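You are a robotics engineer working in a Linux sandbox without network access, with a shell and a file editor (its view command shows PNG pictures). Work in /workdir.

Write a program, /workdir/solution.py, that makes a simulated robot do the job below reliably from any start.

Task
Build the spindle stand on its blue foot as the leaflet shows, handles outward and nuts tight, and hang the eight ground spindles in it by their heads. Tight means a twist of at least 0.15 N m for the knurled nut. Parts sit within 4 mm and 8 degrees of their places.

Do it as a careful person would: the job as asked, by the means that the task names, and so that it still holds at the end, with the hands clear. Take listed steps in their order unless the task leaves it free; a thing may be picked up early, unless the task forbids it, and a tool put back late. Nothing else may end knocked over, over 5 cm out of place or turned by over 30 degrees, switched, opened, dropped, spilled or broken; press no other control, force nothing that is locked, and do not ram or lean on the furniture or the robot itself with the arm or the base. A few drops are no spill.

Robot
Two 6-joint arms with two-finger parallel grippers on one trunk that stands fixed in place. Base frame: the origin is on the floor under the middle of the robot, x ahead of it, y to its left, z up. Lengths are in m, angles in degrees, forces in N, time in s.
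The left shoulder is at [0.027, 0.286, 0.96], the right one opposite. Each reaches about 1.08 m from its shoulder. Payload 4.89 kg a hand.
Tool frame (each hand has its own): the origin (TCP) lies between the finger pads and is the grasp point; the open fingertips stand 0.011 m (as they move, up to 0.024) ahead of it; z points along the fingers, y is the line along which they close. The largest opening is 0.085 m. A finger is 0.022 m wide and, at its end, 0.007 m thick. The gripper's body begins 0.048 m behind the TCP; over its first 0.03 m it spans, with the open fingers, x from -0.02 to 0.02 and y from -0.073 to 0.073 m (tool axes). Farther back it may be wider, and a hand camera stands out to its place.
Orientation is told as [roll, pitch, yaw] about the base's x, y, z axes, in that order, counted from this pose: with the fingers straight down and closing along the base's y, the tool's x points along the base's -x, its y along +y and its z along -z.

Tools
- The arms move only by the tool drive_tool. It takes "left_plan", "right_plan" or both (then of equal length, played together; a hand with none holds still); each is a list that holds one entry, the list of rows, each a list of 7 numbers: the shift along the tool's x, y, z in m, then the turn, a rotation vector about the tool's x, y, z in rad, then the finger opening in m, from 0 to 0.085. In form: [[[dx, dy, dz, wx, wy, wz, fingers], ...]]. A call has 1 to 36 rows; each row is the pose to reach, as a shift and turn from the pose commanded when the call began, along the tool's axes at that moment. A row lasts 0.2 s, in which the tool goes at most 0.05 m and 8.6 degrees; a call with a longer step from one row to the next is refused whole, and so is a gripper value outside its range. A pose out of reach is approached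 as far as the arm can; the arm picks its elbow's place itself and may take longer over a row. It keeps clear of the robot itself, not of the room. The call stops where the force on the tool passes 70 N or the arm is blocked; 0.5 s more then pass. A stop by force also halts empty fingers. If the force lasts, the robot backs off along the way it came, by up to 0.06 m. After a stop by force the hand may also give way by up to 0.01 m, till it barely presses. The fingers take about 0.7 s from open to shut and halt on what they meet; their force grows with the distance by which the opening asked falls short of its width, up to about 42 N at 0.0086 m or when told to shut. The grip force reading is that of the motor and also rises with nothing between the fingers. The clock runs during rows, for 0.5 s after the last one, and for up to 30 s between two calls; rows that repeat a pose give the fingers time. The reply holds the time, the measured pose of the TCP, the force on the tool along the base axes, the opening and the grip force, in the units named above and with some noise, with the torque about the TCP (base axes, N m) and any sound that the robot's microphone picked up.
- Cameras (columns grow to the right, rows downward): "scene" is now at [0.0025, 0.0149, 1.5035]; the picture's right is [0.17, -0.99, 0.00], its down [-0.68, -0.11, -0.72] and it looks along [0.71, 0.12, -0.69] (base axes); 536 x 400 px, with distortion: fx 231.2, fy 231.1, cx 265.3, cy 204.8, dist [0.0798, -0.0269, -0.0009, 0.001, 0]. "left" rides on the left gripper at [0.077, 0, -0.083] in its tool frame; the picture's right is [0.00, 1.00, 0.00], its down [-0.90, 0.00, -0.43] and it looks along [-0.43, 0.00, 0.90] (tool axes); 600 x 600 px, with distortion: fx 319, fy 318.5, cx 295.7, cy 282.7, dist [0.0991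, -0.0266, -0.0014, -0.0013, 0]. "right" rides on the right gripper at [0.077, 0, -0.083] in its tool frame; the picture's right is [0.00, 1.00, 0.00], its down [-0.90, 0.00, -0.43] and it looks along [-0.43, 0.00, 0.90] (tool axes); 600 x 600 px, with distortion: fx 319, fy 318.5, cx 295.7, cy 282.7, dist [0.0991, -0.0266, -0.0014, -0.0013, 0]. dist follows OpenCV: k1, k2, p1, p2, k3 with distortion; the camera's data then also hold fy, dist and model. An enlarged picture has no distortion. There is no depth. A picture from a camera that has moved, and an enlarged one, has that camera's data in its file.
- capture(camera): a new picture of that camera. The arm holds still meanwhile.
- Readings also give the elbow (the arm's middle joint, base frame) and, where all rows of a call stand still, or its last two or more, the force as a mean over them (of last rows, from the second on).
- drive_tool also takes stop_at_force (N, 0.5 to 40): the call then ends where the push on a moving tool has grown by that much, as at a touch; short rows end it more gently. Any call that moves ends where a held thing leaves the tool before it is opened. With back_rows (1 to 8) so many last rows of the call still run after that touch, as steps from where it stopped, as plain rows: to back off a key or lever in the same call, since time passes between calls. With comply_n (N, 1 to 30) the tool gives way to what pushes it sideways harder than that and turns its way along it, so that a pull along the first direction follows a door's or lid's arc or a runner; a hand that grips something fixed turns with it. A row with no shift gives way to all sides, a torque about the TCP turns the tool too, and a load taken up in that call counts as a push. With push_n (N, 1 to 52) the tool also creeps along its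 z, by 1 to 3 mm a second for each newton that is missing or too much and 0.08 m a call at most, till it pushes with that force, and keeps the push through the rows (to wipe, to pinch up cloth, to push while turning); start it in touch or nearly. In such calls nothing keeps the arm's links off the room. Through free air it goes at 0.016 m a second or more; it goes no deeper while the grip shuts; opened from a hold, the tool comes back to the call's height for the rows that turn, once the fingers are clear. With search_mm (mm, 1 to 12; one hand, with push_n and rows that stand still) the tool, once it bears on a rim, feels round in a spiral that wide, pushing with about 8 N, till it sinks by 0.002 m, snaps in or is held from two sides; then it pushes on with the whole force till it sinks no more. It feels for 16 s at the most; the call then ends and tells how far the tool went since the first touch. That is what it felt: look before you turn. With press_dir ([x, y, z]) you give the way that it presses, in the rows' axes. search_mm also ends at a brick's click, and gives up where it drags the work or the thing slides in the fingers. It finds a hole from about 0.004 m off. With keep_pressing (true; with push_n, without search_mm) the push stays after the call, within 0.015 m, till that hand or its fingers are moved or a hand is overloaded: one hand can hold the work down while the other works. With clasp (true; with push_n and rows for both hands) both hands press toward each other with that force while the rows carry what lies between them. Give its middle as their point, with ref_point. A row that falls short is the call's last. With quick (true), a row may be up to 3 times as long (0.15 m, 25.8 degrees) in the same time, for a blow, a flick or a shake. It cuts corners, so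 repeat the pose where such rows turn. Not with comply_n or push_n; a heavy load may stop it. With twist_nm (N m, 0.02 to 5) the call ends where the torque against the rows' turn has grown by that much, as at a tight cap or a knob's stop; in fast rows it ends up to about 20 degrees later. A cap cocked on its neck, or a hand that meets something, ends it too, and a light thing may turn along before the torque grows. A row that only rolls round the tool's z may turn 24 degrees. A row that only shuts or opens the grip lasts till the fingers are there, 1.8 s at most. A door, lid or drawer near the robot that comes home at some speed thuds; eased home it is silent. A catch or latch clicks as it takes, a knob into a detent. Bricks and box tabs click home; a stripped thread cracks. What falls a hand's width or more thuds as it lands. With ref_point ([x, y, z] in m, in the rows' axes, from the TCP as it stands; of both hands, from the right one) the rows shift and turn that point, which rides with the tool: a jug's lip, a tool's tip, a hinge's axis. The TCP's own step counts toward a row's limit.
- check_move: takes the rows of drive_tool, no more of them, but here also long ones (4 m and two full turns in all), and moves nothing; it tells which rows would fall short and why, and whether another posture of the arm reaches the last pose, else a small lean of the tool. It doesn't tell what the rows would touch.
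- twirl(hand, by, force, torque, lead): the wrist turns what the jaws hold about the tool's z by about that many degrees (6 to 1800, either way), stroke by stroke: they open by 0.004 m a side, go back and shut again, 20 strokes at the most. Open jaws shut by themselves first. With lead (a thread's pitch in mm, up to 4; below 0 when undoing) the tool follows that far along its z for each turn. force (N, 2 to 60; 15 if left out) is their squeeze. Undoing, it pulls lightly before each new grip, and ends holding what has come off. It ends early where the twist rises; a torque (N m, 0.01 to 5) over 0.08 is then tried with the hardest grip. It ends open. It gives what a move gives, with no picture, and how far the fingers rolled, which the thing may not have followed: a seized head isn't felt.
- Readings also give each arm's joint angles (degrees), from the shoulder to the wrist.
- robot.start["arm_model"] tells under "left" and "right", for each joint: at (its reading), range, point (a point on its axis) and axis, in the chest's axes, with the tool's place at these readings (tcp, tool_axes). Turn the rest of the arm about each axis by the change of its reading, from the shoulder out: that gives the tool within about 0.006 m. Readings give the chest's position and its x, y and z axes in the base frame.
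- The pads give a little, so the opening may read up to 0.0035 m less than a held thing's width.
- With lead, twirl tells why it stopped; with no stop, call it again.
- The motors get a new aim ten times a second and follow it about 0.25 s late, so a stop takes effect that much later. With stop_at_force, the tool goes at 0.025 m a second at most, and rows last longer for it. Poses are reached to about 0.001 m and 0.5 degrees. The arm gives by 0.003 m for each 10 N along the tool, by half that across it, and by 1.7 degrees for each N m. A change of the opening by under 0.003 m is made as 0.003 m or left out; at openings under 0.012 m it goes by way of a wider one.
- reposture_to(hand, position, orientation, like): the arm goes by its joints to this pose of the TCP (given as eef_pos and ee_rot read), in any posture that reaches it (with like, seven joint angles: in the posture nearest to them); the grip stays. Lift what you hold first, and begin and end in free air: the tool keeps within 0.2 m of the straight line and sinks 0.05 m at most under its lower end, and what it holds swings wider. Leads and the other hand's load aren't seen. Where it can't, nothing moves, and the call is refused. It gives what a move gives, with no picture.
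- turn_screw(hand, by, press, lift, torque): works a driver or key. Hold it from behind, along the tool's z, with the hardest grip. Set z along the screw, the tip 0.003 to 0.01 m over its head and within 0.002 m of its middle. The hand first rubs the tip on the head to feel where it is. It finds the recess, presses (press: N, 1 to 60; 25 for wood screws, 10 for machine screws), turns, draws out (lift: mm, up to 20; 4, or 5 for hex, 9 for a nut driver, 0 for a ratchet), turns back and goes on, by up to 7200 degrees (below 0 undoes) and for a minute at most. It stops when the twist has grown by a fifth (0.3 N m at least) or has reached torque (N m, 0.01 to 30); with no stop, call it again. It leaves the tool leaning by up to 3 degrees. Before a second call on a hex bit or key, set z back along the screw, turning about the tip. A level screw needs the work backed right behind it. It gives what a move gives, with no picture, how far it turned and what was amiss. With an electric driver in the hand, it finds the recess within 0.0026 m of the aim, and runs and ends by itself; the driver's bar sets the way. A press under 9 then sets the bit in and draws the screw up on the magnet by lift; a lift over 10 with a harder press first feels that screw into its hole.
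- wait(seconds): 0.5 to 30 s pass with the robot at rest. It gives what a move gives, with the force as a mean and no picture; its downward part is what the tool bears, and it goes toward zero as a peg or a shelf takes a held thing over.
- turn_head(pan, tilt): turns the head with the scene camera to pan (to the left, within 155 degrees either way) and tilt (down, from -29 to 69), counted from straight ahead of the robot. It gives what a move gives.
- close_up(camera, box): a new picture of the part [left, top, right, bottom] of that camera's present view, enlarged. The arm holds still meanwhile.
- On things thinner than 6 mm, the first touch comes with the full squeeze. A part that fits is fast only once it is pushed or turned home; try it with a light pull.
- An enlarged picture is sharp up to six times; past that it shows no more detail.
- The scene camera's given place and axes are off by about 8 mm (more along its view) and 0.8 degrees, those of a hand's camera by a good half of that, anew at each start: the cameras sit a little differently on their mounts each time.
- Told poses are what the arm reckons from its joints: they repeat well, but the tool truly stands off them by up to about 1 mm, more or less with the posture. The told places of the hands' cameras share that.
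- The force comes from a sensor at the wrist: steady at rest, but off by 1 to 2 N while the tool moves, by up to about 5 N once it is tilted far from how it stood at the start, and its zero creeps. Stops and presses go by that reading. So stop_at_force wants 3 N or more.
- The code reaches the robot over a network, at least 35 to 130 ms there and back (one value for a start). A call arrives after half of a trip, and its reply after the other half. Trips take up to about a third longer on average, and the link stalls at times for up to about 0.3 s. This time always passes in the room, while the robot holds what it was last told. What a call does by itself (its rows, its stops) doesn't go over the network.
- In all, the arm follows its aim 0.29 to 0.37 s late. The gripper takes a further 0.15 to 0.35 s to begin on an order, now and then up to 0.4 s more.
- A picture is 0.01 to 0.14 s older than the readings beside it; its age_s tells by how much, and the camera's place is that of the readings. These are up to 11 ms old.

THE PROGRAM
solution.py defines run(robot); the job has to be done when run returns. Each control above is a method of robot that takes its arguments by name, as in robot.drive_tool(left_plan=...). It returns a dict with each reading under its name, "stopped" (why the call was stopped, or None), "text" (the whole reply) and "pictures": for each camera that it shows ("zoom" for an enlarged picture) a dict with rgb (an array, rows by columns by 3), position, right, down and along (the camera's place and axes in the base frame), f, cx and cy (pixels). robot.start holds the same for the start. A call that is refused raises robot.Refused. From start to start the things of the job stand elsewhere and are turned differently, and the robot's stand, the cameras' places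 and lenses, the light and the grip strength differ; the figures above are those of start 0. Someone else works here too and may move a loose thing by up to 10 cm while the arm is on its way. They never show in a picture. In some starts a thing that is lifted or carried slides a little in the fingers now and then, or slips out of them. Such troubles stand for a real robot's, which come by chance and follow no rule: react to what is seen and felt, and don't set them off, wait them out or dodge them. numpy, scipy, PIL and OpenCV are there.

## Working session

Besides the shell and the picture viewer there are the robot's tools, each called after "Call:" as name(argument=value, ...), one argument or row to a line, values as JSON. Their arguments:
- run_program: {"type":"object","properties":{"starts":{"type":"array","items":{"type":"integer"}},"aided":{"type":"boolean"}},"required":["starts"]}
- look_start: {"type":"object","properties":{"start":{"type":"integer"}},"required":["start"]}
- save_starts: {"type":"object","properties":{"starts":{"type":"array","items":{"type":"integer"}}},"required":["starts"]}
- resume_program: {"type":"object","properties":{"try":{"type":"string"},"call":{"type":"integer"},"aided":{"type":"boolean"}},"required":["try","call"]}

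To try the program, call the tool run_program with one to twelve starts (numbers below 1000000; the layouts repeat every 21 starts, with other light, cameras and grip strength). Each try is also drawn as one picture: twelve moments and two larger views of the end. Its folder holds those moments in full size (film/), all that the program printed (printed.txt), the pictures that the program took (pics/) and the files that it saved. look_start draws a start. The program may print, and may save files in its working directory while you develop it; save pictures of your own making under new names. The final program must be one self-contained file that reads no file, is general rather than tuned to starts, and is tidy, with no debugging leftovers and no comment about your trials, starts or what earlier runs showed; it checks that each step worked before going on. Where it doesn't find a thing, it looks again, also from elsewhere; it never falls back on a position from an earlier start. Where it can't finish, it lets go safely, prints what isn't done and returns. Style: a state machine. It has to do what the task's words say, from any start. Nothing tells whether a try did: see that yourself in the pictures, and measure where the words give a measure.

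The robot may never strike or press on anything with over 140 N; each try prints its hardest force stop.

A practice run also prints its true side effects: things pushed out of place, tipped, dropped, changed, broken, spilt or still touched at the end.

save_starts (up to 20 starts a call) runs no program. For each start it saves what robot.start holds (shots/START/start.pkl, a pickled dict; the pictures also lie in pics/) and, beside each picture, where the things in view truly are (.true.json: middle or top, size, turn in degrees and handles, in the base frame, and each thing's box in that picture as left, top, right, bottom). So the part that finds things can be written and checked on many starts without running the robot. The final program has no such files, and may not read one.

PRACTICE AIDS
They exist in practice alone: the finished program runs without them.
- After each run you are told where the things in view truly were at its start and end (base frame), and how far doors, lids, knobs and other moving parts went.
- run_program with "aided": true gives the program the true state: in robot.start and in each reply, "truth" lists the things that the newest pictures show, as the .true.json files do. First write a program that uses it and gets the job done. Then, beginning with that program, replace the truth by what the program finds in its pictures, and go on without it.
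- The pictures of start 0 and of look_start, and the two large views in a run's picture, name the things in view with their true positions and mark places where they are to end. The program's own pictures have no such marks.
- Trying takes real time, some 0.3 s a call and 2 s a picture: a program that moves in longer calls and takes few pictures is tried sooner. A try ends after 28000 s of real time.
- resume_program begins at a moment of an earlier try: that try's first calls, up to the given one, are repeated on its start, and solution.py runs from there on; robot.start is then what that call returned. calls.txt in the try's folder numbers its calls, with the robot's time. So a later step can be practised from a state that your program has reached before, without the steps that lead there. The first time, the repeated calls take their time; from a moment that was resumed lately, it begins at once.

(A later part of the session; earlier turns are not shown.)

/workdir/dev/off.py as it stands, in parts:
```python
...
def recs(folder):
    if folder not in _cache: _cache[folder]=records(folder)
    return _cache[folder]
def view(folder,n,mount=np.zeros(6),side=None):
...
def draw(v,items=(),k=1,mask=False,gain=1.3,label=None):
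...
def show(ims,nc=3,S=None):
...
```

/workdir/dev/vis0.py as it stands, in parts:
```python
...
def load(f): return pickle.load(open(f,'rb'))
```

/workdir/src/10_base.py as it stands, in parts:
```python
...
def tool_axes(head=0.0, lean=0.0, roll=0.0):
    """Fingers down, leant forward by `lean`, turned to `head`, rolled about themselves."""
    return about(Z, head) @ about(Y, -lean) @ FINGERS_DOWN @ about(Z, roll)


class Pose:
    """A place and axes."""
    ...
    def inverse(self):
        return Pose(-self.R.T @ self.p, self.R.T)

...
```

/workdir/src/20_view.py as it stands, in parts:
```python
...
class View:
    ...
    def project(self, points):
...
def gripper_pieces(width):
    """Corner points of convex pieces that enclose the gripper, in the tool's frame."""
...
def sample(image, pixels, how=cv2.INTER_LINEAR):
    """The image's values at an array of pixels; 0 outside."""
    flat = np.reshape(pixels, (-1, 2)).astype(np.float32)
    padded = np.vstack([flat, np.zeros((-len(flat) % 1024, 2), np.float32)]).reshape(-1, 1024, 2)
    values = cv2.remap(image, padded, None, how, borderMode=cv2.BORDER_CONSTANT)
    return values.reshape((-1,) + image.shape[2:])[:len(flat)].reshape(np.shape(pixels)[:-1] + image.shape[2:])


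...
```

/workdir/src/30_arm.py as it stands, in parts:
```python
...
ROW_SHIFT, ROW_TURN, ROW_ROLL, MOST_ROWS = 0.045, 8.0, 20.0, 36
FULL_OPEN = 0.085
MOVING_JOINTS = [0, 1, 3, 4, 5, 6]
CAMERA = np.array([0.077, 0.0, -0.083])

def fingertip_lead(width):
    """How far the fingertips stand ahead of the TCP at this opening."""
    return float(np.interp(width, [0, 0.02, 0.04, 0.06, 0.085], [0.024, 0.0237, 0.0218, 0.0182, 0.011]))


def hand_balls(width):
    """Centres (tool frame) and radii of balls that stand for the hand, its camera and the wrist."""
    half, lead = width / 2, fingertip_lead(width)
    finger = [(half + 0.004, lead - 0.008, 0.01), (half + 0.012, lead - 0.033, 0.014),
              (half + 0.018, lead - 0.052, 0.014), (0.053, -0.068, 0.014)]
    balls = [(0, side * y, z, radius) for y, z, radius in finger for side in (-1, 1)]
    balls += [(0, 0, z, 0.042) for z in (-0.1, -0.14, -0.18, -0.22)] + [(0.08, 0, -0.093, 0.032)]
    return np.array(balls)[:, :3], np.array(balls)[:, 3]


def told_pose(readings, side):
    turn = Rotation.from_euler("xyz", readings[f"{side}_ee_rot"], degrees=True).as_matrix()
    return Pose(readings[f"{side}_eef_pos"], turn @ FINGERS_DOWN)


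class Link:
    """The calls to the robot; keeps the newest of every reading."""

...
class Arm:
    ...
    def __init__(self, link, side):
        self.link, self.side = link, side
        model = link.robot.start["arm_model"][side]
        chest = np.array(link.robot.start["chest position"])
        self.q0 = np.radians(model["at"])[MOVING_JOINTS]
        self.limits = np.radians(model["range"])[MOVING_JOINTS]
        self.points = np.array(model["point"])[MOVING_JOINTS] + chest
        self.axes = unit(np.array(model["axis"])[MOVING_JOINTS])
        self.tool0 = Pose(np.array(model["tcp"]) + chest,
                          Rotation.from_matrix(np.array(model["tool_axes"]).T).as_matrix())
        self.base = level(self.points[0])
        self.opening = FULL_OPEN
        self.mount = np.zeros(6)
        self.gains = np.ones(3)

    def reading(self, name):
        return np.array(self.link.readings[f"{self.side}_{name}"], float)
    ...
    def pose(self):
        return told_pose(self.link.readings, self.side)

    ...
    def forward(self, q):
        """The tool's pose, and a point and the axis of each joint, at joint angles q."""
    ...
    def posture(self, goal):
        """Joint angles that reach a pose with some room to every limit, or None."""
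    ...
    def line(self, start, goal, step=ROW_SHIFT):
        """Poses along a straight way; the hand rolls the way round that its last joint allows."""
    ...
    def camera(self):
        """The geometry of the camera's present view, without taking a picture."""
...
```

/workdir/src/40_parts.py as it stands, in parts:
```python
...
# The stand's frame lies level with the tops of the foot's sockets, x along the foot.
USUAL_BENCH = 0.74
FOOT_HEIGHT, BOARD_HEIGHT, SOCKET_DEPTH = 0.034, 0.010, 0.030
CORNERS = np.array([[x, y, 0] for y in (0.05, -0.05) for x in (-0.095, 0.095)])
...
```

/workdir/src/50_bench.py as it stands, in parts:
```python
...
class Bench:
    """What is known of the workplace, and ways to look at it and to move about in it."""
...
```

Call:
resume_program(
  try="013_start1",
  call=196,
  aided=true,
)

```text
start 1: the program ran to its end; ended at 561 s after 30 calls; force stops 0; side effects: none; picture: runs/014_start1/film.png
truly, at the start (base frame, m): stand foot middle [0.782, 0.113, 0.757], turned 154.0 degrees; hole plate middle [0.846, 0.438, 0.775], turned -86.0 degrees; lifting handle middle [0.637, 0.563, 0.754], turned -140.0 degrees; lifting handle middle [0.714, 0.402, 0.754], turned -82.0 degrees; stand leg middle [0.715, -0.09, 0.83], turned -90.0 degrees; stand leg middle [0.715, -0.15, 0.83], turned -90.0 degrees; stand leg middle [0.715, -0.21, 0.83], turned -90.0 degrees; stand leg middle [0.715, -0.27, 0.83], turned -90.0 degrees; ground spindle middle [0.835, -0.068, 0.772], turned -90.0 degrees; ground spindle middle [0.835, -0.1, 0.772], turned -90.0 degrees; ground spindle middle [0.835, -0.132, 0.772], turned -90.0 degrees; ground spindle middle [0.835, -0.164, 0.772], turned -90.0 degrees; ground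 spindle middle [0.835, -0.196, 0.772], turned -90.0 degrees; ground spindle middle [0.835, -0.228, 0.772], turned -90.0 degrees; ground spindle middle [0.835, -0.26, 0.772], turned -90.0 degrees; ground spindle middle [0.835, -0.292, 0.772], turned -90.0 degrees
truly, at the end (base frame, m): stand foot middle [0.699, 0.126, 0.757], turned 90.0 degrees; hole plate middle [0.7, 0.127, 0.877], turned -90.0 degrees; lifting handle middle [0.698, 0.238, 0.884], turned 91.0 degrees; lifting handle middle [0.7, 0.016, 0.885], turned -90.0 degrees; stand leg middle [0.749, 0.221, 0.824], turned -90.0 degrees; stand leg middle [0.749, 0.031, 0.824], turned -90.0 degrees; stand leg middle [0.649, 0.221, 0.824], turned -91.0 degrees; stand leg middle [0.649, 0.031, 0.824], turned -90.0 degrees; ground spindle middle [0.835, -0.068, 0.772], turned -90.0 degrees; ground spindle middle [0.835, -0.1, 0.772], turned -90.0 degrees; ground spindle middle [0.835, -0.132, 0.772], turned -90.0 degrees; ground spindle middle [0.835, -0.164, 0.772], turned -90.0 degrees; ground spindle middle [0.835, -0.196, 0.772], turned -90.0 degrees; ground spindle middle [0.835, -0.228, 0.772], turned -90.0 degrees; ground spindle middle [0.835, -0.26, 0.772], turned -90.0 degrees; ground spindle middle [0.835, -0.292, 0.772], turned -90.0 degrees
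8, 0.02]
left_width: 0.0335
left_gripper_force: 0.2
left_joint angles: [6.5, 23.3, 0.0, 95.4, 118.1, 90.6, -153.0]
left_elbow: [0.226, 0.394, 1.35]
right_eef_pos: [0.4808, -0.4202, 1.0804]
right_ee_rot: [0.1, -0.3, 0.2]
right_force: [-0.1, -0.4, -0.6]
right_mean force: [-0.14, -0.52, -0.67]
right_wrist_torque: [0.06, -0.02, -0.03]
right_width: 0.0853
right_gripper_force: 0.0
right_joint angles: [-18.7, -12.3, 0.0, 110.2, 98.1, 89.8, -18.9]
right_elbow: [-0.024, -0.3841, 1.3749]
chest position: [-0.0001, -0.0001, 0.9601]
chest axes: [[1.0, 0.0, 0.0], [0.0, 1.0, 0.0], [0.0, 0.0, 1.0]]
head pan, tilt: [10.6, 46.5]
fingers rolled: 900.0
strokes: 6
#221 twirl [ 1.0878 -0.3747  1.0048]
            #221 t=524.2 p=[0.6509, 0.2205, 0.9194] r=[-0.8, -0.3, -159.5] F=[0.5, -1.0, -0.3] T=[0.14, 0.08, 0.02] w=0.0335 g=0.2 
{'stopped': None, 'clock': 524.2, 'chest position': [-0.0001, -0.0001, 0.9601], 'chest axes': [[1.0, 0.0, 0.0], [0.0, 1.0, 0.0], [0.0, 0.0, 1.0]], 'head pan, tilt': [10.6, 46.5], 'fingers rolled': 900.0, 'strokes': 6, 'pictures': {}}
   [223 twirl] fingers rolled: 230.0 | strokes: 4 | stopped: the twist at the wrist rose to the torque asked for
clock: 559.0
left_eef_pos: [0.6506, 0.2215, 0.9189]
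left_ee_rot: [0.5, 0.5, 10.8]
left_force: [1.5, -1.2, -0.5]
left_mean force: [1.18, -0.77, -0.26]
left_wrist_torque: [0.18, 0.22, 0.02]
left_width: 0.0328
left_gripper_force: 0.0
left_joint angles: [6.3, 23.3, 0.0, 95.5, 118.1, 90.4, 17.1]
left_elbow: [0.226, 0.3949, 1.35]
right_eef_pos: [0.4808, -0.4203, 1.0804]
right_ee_rot: [0.1, -0.3, 0.2]
right_force: [0.0, 0.0, 0.1]
right_mean force: [0.03, 0.0, 0.05]
right_wrist_torque: [0.0, -0.01, -0.03]
right_width: 0.0853
right_gripper_force: 0.0
right_joint angles: [-18.7, -12.3, 0.0, 110.2, 98.1, 89.8, -18.9]
right_elbow: [-0.024, -0.3841, 1.3749]
chest position: [-0.0001, -0.0001, 0.9601]
chest axes: [[1.0, 0.0, 0.0], [0.0, 1.0, 0.0], [0.0, 0.0, 1.0]]
head pan, tilt: [10.6, 46.5]
fingers rolled: 230.0
strokes: 4
stopped: the twist at the wrist rose to the torque asked for
#223 twirl [1.6458 0.7915 0.4979]
            #223 t=559.0 p=[0.6506, 0.2215, 0.9189] r=[0.5, 0.5, 10.8] F=[1.5, -1.2, -0.5] T=[0.18, 0.22, 0.02] w=0.0328 g=0.0 STOP
{'stopped': 'the twist at the wrist rose to the torque asked for', 'clock': 559.0, 'chest position': [-0.0001, -0.0001, 0.9601], 'chest axes': [[1.0, 0.0, 0.0], [0.0, 1.0, 0.0], [0.0, 0.0, 1.0]], 'head pan, tilt': [10.6, 46.5], 'fingers rolled': 230.0, 'strokes': 4, 'pictures': {}}
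```

```bash
cd /workdir && grep -v '^\(left\|right\|chest\|head\|clock\)' runs/014_start1/printed.txt | cut -c1-250; cat > dev/t.py <<'E'
exec(open('/workdir/dev/off.py').read())
n,d,arms=pickle.load(open(f'/workdir/runs/010_start1/state_foot.pkl','rb')); M=arms[0][0]; MR=arms[1][0]
f='014_start1'; ims=[]
for k,name,kw,r in recs(f):
    if name in('capture','close_up'):
        v=view(f,k,M if kw['camera']=='left' else MR); items=[]
        if kw['camera']=='right':
            T=told_pose(v.reply,'left'); items=[T(np.vstack(gripper_pieces(0.03))),T([CAMERA]+[CAMERA+0.02*a for a in (X,-X,Y,-Y,Z,-Z)])]
        ims.append(draw(v,items,label=k))
show(ims,3,600)
E
python3 dev/t.py
```

```text
#205 nut [ 0.6636 -0.1568  0.76  ] 0.9342
took        #208 t=391.2 p=[0.6636, -0.1565, 0.7784] r=[0.1, 0.0, -43.8] F=[0.7, -0.4, -0.2] T=[0.1, 0.1, 0.03] w=0.022 g=27.8 
SAVED nut 209
#211 stand by plate [-0.0216  0.227   0.    ] 1.0683 0.6216
#212 in hand [0.3288 0.178  0.0019] 0.8814
#216 over [-0.563   0.3919 15.5004]
            #216 t=400.1 p=[0.6483, 0.2216, 0.9339] r=[-0.5, 0.1, -18.7] F=[1.0, -0.9, -0.8] T=[0.15, 0.14, 0.03] w=0.022 g=28.2 
#217 down [0.3473 0.6224 4.8001]
            #217 t=401.9 p=[0.6492, 0.2218, 0.9232] r=[-0.4, 0.1, -18.7] F=[1.0, -0.5, 0.2] T=[0.15, 0.12, 0.01] w=0.022 g=28.0 STOP
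   [219 twirl] fingers rolled: 1040.0 | strokes: 7
fingers rolled: 1040.0
strokes: 7
#219 twirl [-0.3425  0.0107  2.2058]
            #219 t=464.3 p=[0.6495, 0.2209, 0.9206] r=[-0.8, -0.4, -159.2] F=[1.0, -0.6, -0.7] T=[0.09, 0.14, 0.02] w=0.0328 g=0.1 
{'stopped': None, 'clock': 464.3, 'chest position': [-0.0001, -0.0001, 0.9601], 'chest axes': [[1.0, 0.0, 0.0], [0.0, 1.0, 0.0], [0.0, 0.0, 1.0]], 'head pan, tilt': [10.6, 46.5], 'fingers rolled': 1040.0, 'strokes': 7, 'pictures': {}}
   [221 twirl] fingers rolled: 900.0 | strokes: 6
fingers rolled: 900.0
strokes: 6
#221 twirl [ 1.0878 -0.3747  1.0048]
            #221 t=524.2 p=[0.6509, 0.2205, 0.9194] r=[-0.8, -0.3, -159.5] F=[0.5, -1.0, -0.3] T=[0.14, 0.08, 0.02] w=0.0335 g=0.2 
{'stopped': None, 'clock': 524.2, 'chest position': [-0.0001, -0.0001, 0.9601], 'chest axes': [[1.0, 0.0, 0.0], [0.0, 1.0, 0.0], [0.0, 0.0, 1.0]], 'head pan, tilt': [10.6, 46.5], 'fingers rolled': 900.0, 'strokes': 6, 'pictures': {}}
   [223 twirl] fingers rolled: 230.0 | strokes: 4 | stopped: the twist at the wrist rose to the torque asked for
fingers rolled: 230.0
strokes: 4
stopped: the twist at the wrist rose to the torque asked for
#223 twirl [1.6458 0.7915 0.4979]
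            #223 t=559.0 p=[0.6506, 0.2215, 0.9189] r=[0.5, 0.5, 10.8] F=[1.5, -1.2, -0.5] T=[0.18, 0.22, 0.02] w=0.0328 g=0.0 STOP
{'stopped': 'the twist at the wrist rose to the torque asked for', 'clock': 559.0, 'chest position': [-0.0001, -0.0001, 0.9601], 'chest axes': [[1.0, 0.0, 0.0], [0.0, 1.0, 0.0], [0.0, 0.0, 1.0]], 'head pan, tilt': [10.6, 46.5], 'fingers rolled': 230.
```

View /workdir/pics/m.png

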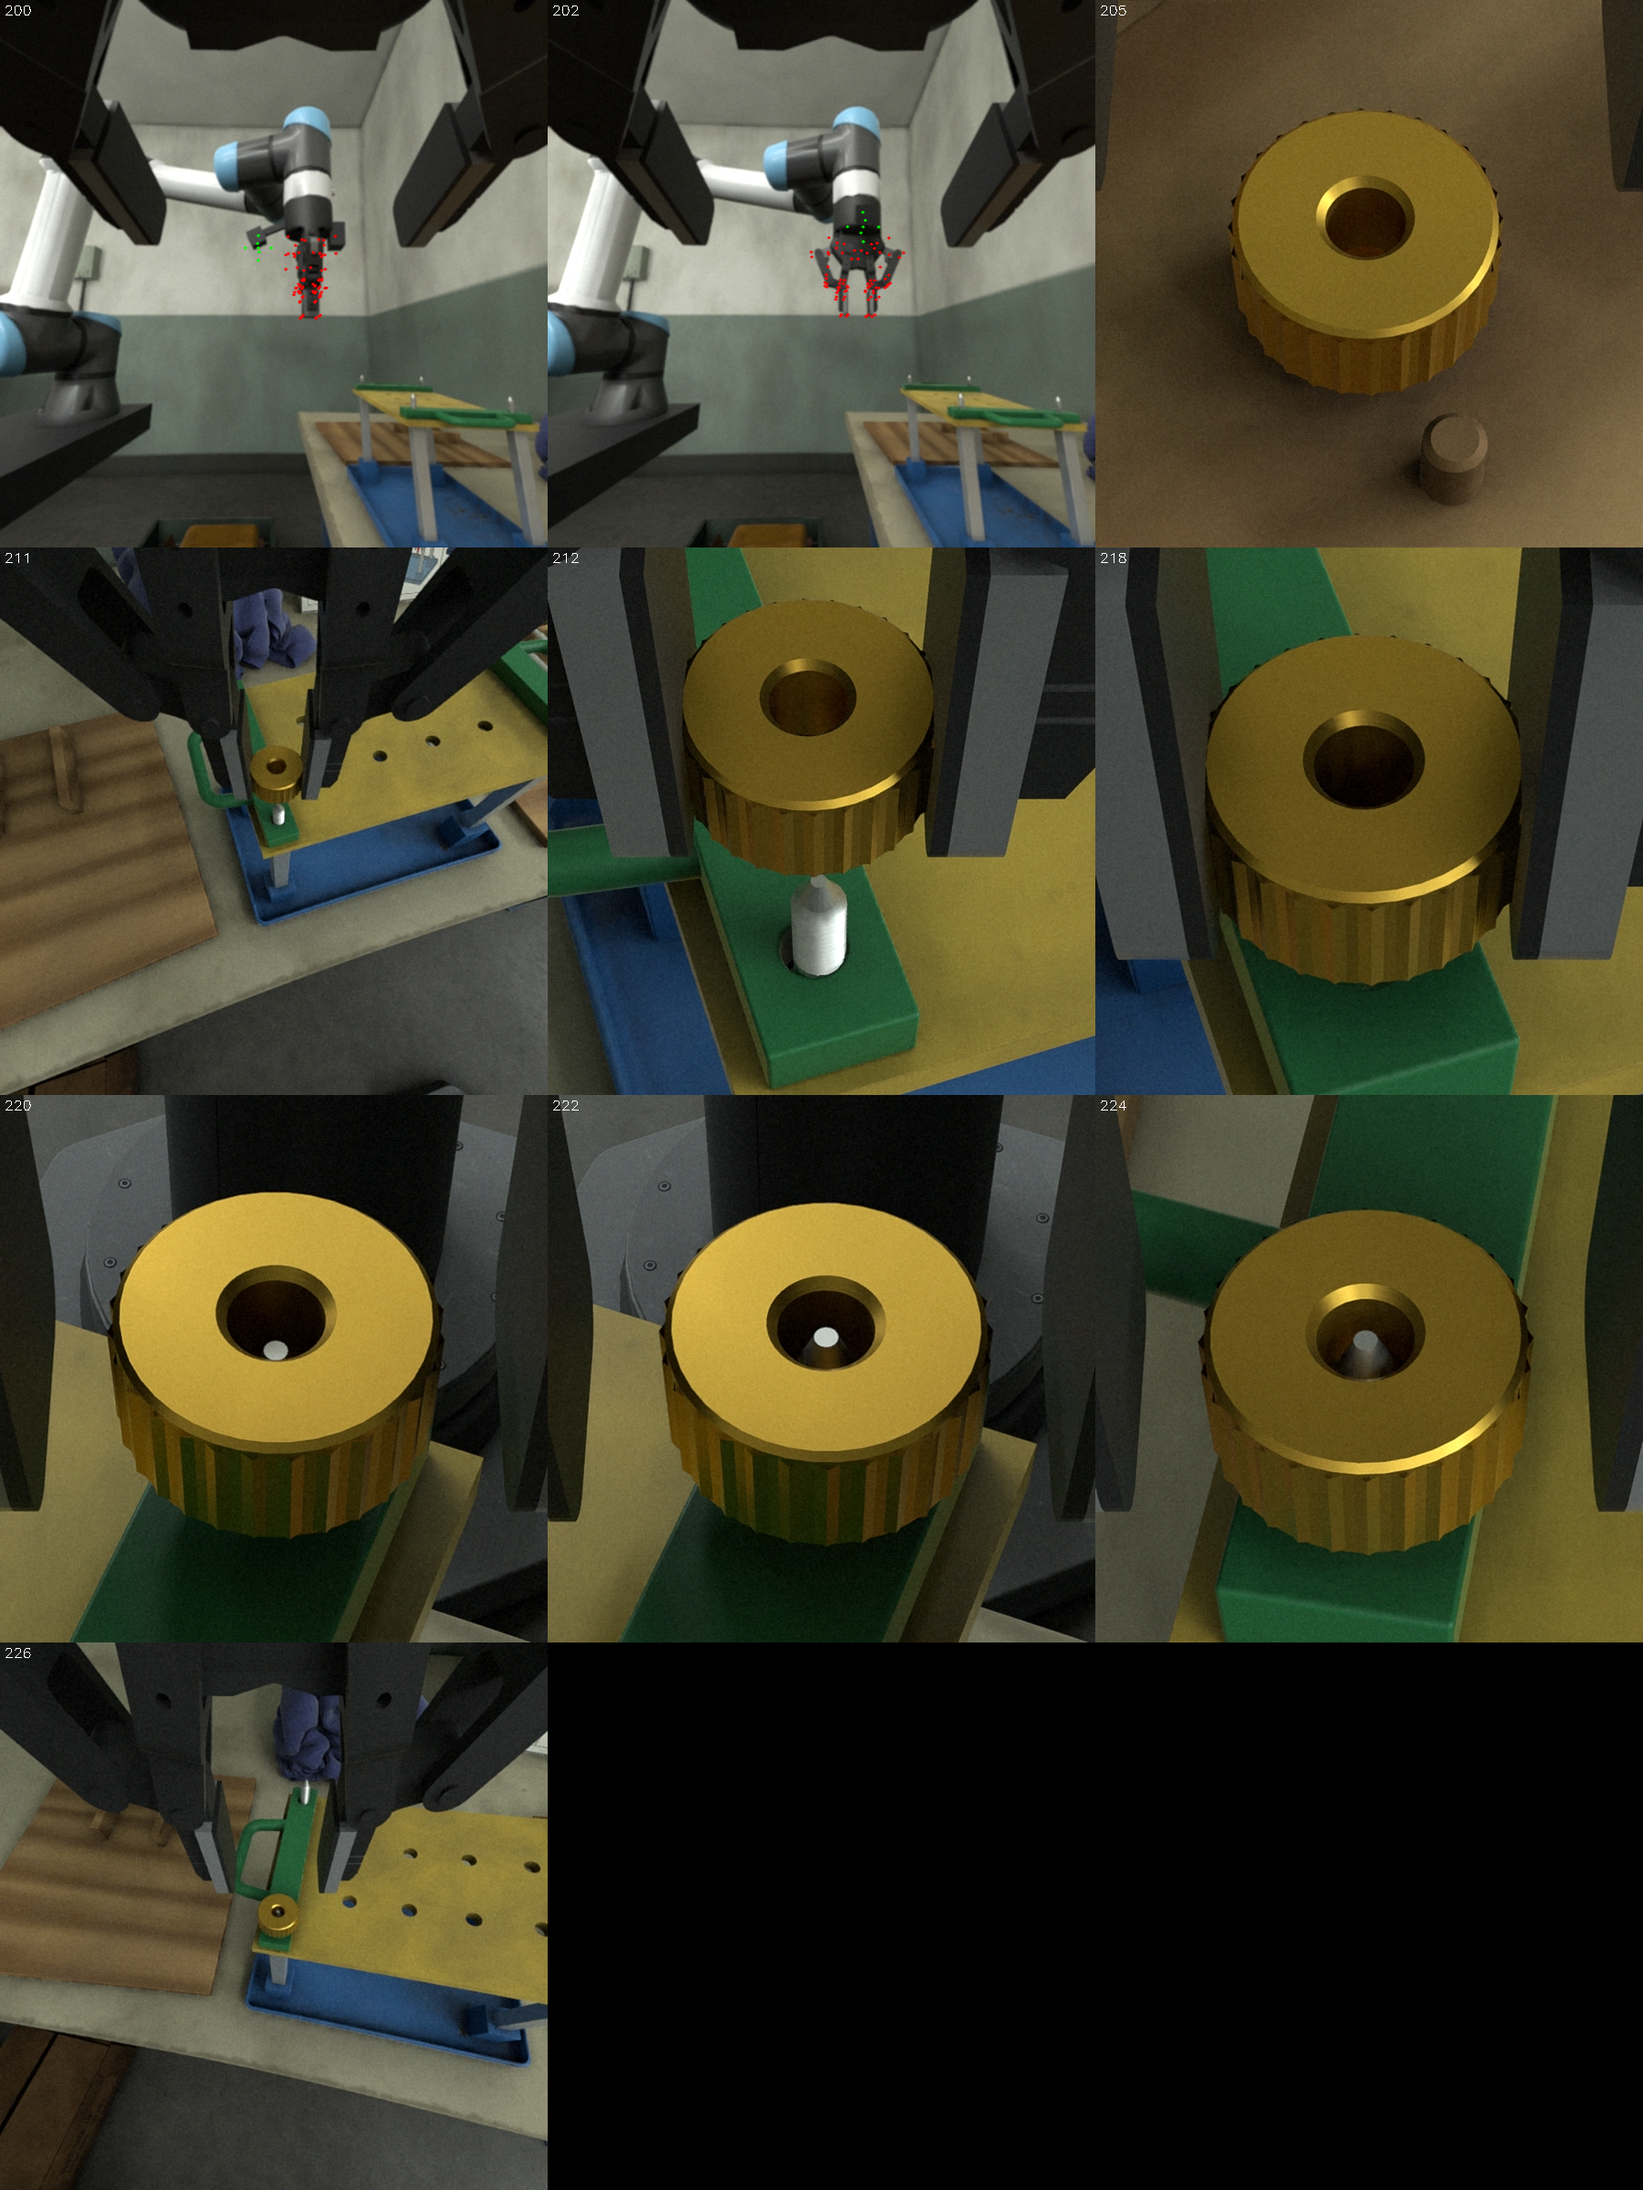

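```bash
cd /workdir && cat > dev/t.py <<'E'
exec(open('/workdir/dev/off.py').read())
n,d,arms=pickle.load(open(f'/workdir/runs/010_start1/state_foot.pkl','rb')); M=arms[0][0]; MR=arms[1][0]
f='014_start1'; ims=[]
for k,ax in ((200,X),(202,Y)):
    v=view(f,k,MR); T=told_pose(v.reply,'left')
    u=np.arange(-0.13,0.13,0.0004); w=np.arange(-0.28,0.04,0.0004)
    P=T(u[None,:,None]*ax+w[:,None,None]*Z)
    im=np.clip(sample(v.image,v.project(P),cv2.INTER_CUBIC)*1.6,0,255).astype(np.uint8).copy()
    for a in np.arange(-0.12,0.13,0.02):
        x=int((a+0.13)/0.0004); cv2.line(im,(x,0),(x,800),(255,255,0) if abs(a)>1e-6 else (255,0,0),1); cv2.putText(im,'%d'%round(a*1e3),(x+2,12),0,0.4,(255,0,0))
    for a in np.arange(-0.28,0.04,0.02):
        y=int((a+0.28)/0.0004); cv2.line(im,(0,y),(650,y),(255,255,0),1); cv2.putText(im,'%d'%round(a*1e3),(2,y-2),0,0.4,(255,0,0))
    ims.append(im); print(T.inverse()(v.pose.p))
show(ims,2,800)
E
python3 dev/t.py
```

```text
[ 0.0514 -0.4312  0.0631]
[0.4312 0.0509 0.0682]
```

View /workdir/pics/m.png

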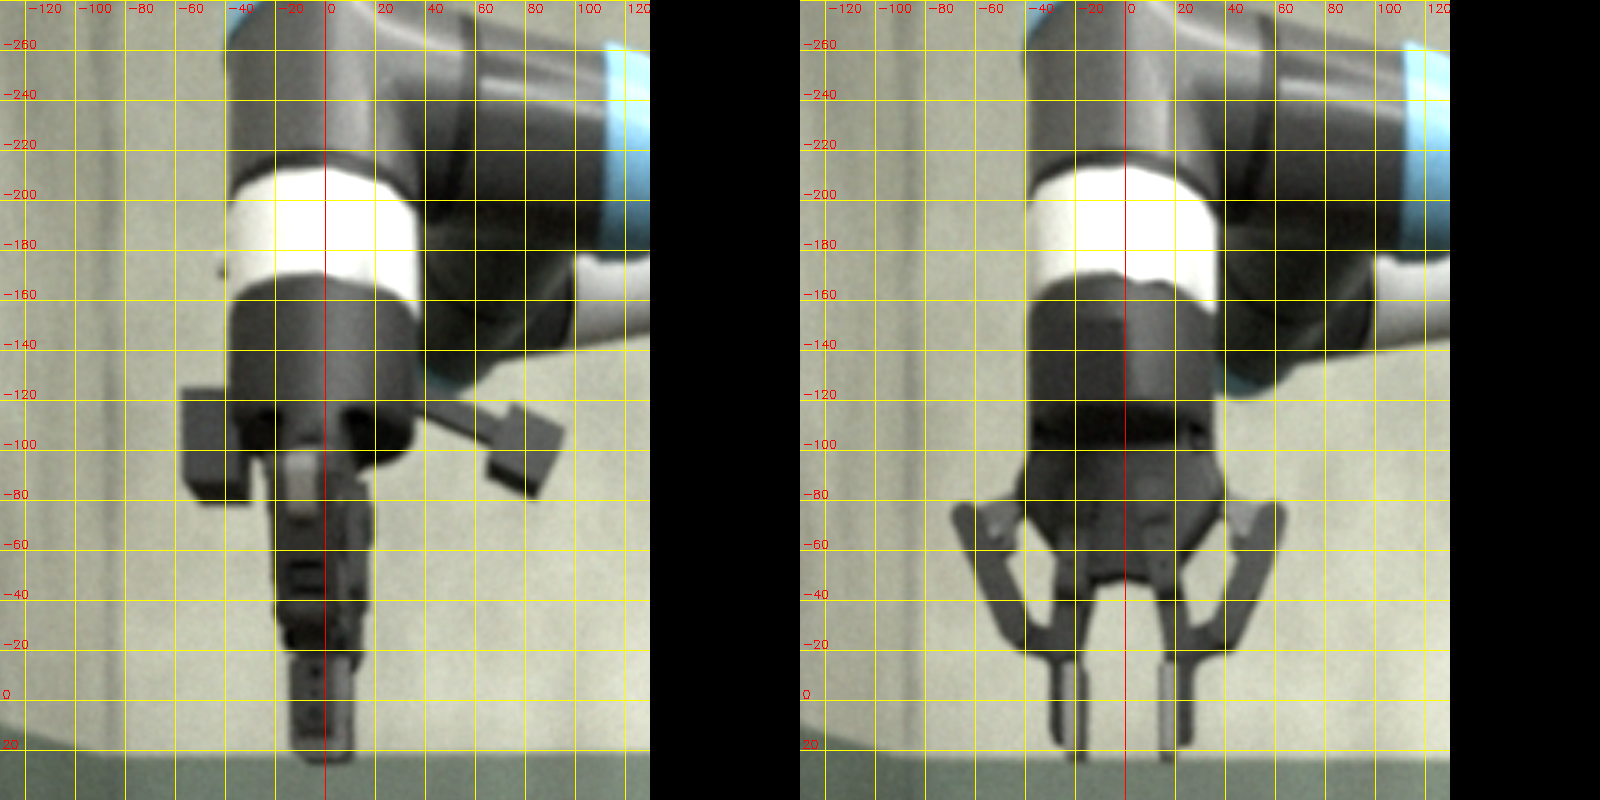

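```bash
cd /workdir && cat > dev/t.py <<'E'
exec(open('/workdir/dev/off.py').read())
class Rb: pass
rb=Rb(); rb.start=pickle.load(open('/workdir/shots/1/start.pkl','rb')); rb.Refused=Exception
b=Bench(rb)
for a in (b.left,b.right):
    print(a.tool0.p); print(a.points); print(a.axes); print(np.degrees(a.limits).T, np.degrees(a.q0))
R=b.right
for h,l,r in ((0,65,180),(20,65,180),(90,65,180),(-90,65,180),(180,25,0),(0,90,0)):
    g=Pose([0.66,-0.1,0.775],tool_axes(h,l,r)); q=R.posture(g)
    print(h,l,r,None if q is None else (np.degrees(q).round(),R.forward(q)[1][3:]))
t=time.time(); R.posture(g); print(time.time()-t)
E
python3 dev/t.py
```

```text
[0.5417 0.1444 1.0467]
[[0.0599 0.4199 0.9601]
 [0.0223 0.2871 0.9601]
 [0.1132 0.3976 1.3812]
 [0.4797 0.2939 1.2886]
 [0.4451 0.1717 1.2886]
 [0.5415 0.1445 1.1887]]
[[ 0.      0.     -1.    ]
 [ 0.2722  0.9622  0.    ]
 [ 0.2722  0.9622  0.    ]
 [-0.2722 -0.9622  0.    ]
 [ 0.9623 -0.2721  0.0014]
 [-0.0014  0.0002  1.    ]]
[[-170.  -95.    2.  -66. -170. -175.]
 [ 170.  112.  164.  273.  170.  175.]] [ 15.79   7.75  95.92 103.75  90.01  15.78]
[ 0.5874 -0.2534  1.0046]
[[ 0.0599 -0.4201  0.9601]
 [ 0.0515 -0.2824  0.9601]
 [ 0.1276 -0.4089  1.3796]
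 [ 0.4957 -0.3864  1.2468]
 [ 0.4879 -0.2596  1.2468]
 [ 0.5876 -0.2535  1.1467]]
[[ 0.      0.      1.    ]
 [-0.0612  0.9981  0.    ]
 [-0.0612  0.9981  0.    ]
 [ 0.0612 -0.9981  0.    ]
 [-0.9981 -0.0612  0.0013]
 [-0.0014  0.0002 -1.    ]]
[[-170.  -95.    2.  -66. -170. -175.]
 [ 170.  112.  164.  273.  170.  175.]] [  3.51   9.24 100.57 109.73  89.98   3.49]
0 65 180 None
20 65 180 None
90 65 180 (array([ -3.,  49., 105., 147.,  25.,  82.]), array([[ 0.5537, -0.4407,  0.8892],
       [ 0.5608, -0.3138,  0.8892],
       [ 0.6599, -0.2288,  0.8351]]))
-90 65 180 (array([ 32.,  65.,  53.,  69., 140., -34.]), array([[ 0.6727, -0.023 ,  0.9527],
       [ 0.6046,  0.0842,  0.9527],
       [ 0.6601,  0.0288,  0.8351]]))
180 25 0 (array([  15.,   51.,   69.,   95.,   84., -167.]), array([[ 0.7059, -0.2457,  1.0355],
       [ 0.674 , -0.1227,  1.0355],
       [ 0.7201, -0.0999,  0.9038]]))
0 90 0 (array([ 26.,  76.,  97., 263., 116.,  -0.]), array([[ 0.4728, -0.2146,  0.675 ],
       [ 0.4179, -0.1   ,  0.675 ],
       [ 0.5179, -0.1001,  0.775 ]]))
0.0017042160034179688
```

```bash
cd /workdir && python3 - <<'E'
s=open('src/30_arm.py').read()
a=s.index('def hand_balls'); b=s.index('def told_pose')
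s=s[:a]+'''def hand_balls(width):
    """Centres (tool frame) and radii of points and balls that outline the hand and its camera."""
    half, lead = width / 2, fingertip_lead(width)
    pad = [(half + out, lead - back) for out, back in ((0, 0), (0.007, 0), (0, 0.008), (0.013, 0.006), (0.013, 0.014),
                                                       (0, 0.02), (0.013, 0.025), (0.013, 0.038))]
    lever = [(half + 0.031, lead - 0.046), ((half + 0.098) / 2, (lead - 0.124) / 2), (0.068, -0.078)]
    link = [(half + 0.008, lead - 0.04), (0.024, -0.048), (0.04, -0.07)]
    points = [(x, side * y, z) for side in (-1, 1)
              for outline, run in ((pad, np.linspace(-0.011, 0.011, 5)), (lever, (-0.012, 0, 0.012)), (link, (-0.02, 0.02)))
              for y, z in outline for x in run]
    points += [(x, y, z) for x, z in ((0.064, -0.088), (0.085, -0.08), (0.097, -0.108), (-0.057, -0.08), (-0.057, -0.125))
               for y in (-0.028, -0.01, 0.01, 0.028)]
    body = [(0, 0, z) for z in np.arange(-0.115, -0.27, -0.025)]
    return np.array(points + body), np.array([0.0] * len(points) + [0.042] * len(body))


'''+s[b:]
s=s.replace('''        self.gains = np.ones(3)
''','''        self.gains = np.ones(3)
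        self.top = USUAL_BENCH
''')
s=s.replace('''FULL_OPEN = 0.085
''','''FULL_OPEN = 0.085
USUAL_BENCH = 0.74
''')
open('src/30_arm.py','w').write(s)
s=open('src/40_parts.py').read()
s=s.replace('USUAL_BENCH = 0.74\n','')
open('src/40_parts.py','w').write(s)
E
grep -n "clearance\|hand_balls\|bench.top\|self.top" src/*.py
```

```text
src/30_arm.py:16:def hand_balls(width):
src/30_arm.py:70:        self.top = USUAL_BENCH
src/50_bench.py:15:        self.top = USUAL_BENCH
src/50_bench.py:36:    def clearance(self, pose, width):
src/50_bench.py:38:        centres, radii = hand_balls(width)
src/50_bench.py:40:        gaps = [(centres[:, 2] - radii - self.top - BOARD_HEIGHT)[6:].min()]
src/50_bench.py:51:        arm.travel(goal, self.top + TRAVEL + hanging, opening, step)
src/50_bench.py:55:            arm.travel(PARKED[arm.side], self.top + TRAVEL)
src/50_bench.py:62:            if self.clearance(pose, FULL_OPEN) > 0.03 and arm.reaches(pose):
src/50_bench.py:98:        centre = at_height(near, self.top + 0.012)
src/50_bench.py:102:        pose = Pose(at_height(pose.p, self.top + FOOT_HEIGHT), pose.R)
src/50_bench.py:109:        plan = Plan(at_height(foot.p, self.top), 0.2, 0.004)
src/50_bench.py:120:            target = np.array([*place, self.top])
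src/50_bench.py:124:                    self.stand = Pose(at_height(foot.p, self.top + FOOT_HEIGHT), about(Z, foot.yaw))
src/50_bench.py:154:        target = np.array([self.stand.p[0] - 0.02, self.stand.p[1] - 0.3, self.top + BOARD_HEIGHT])
src/60_foot.py:23:    plan = Plan(at_height(bench.rack([0, 0.3, 0]), bench.top + BOARD_HEIGHT), 0.32, 0.004)
src/60_foot.py:63:        gap = min(bench.clearance(pose.shifted(0.03 * Z), 0.05) for pose in poses)
src/60_foot.py:92:            foot = refine([view], foot_shape, Pose(at_height(foot.p, bench.top + FOOT_HEIGHT), about(Z, foot.yaw)),
src/62_legs.py:39:                and min(bench.clearance(pose, 0.035) for pose in (lowest, before)) > 0.008
src/64_plate.py:17:    target = at_height(bench.stand([-0.33, 0.12, 0]), bench.top + PLATE_RAILS + PLATE_THICKNESS)
src/64_plate.py:102:    arm.move(Pose(at_height(arm.pose.p, bench.top + TRAVEL), arm.pose.R))
src/66_handles.py:10:    centre = at_height(near, bench.top + BOARD_HEIGHT + 0.007)
src/66_handles.py:21:        target = at_height(bench.stand(place), bench.top)
src/66_handles.py:53:    grasp = max(grasps, key=lambda grasp: min(bench.clearance(grasp, opening), 0.03) - 0.01 * grasp.R[0, 0])
src/66_handles.py:54:    note("grasp", grasp.p, bench.clearance(grasp, opening))
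```

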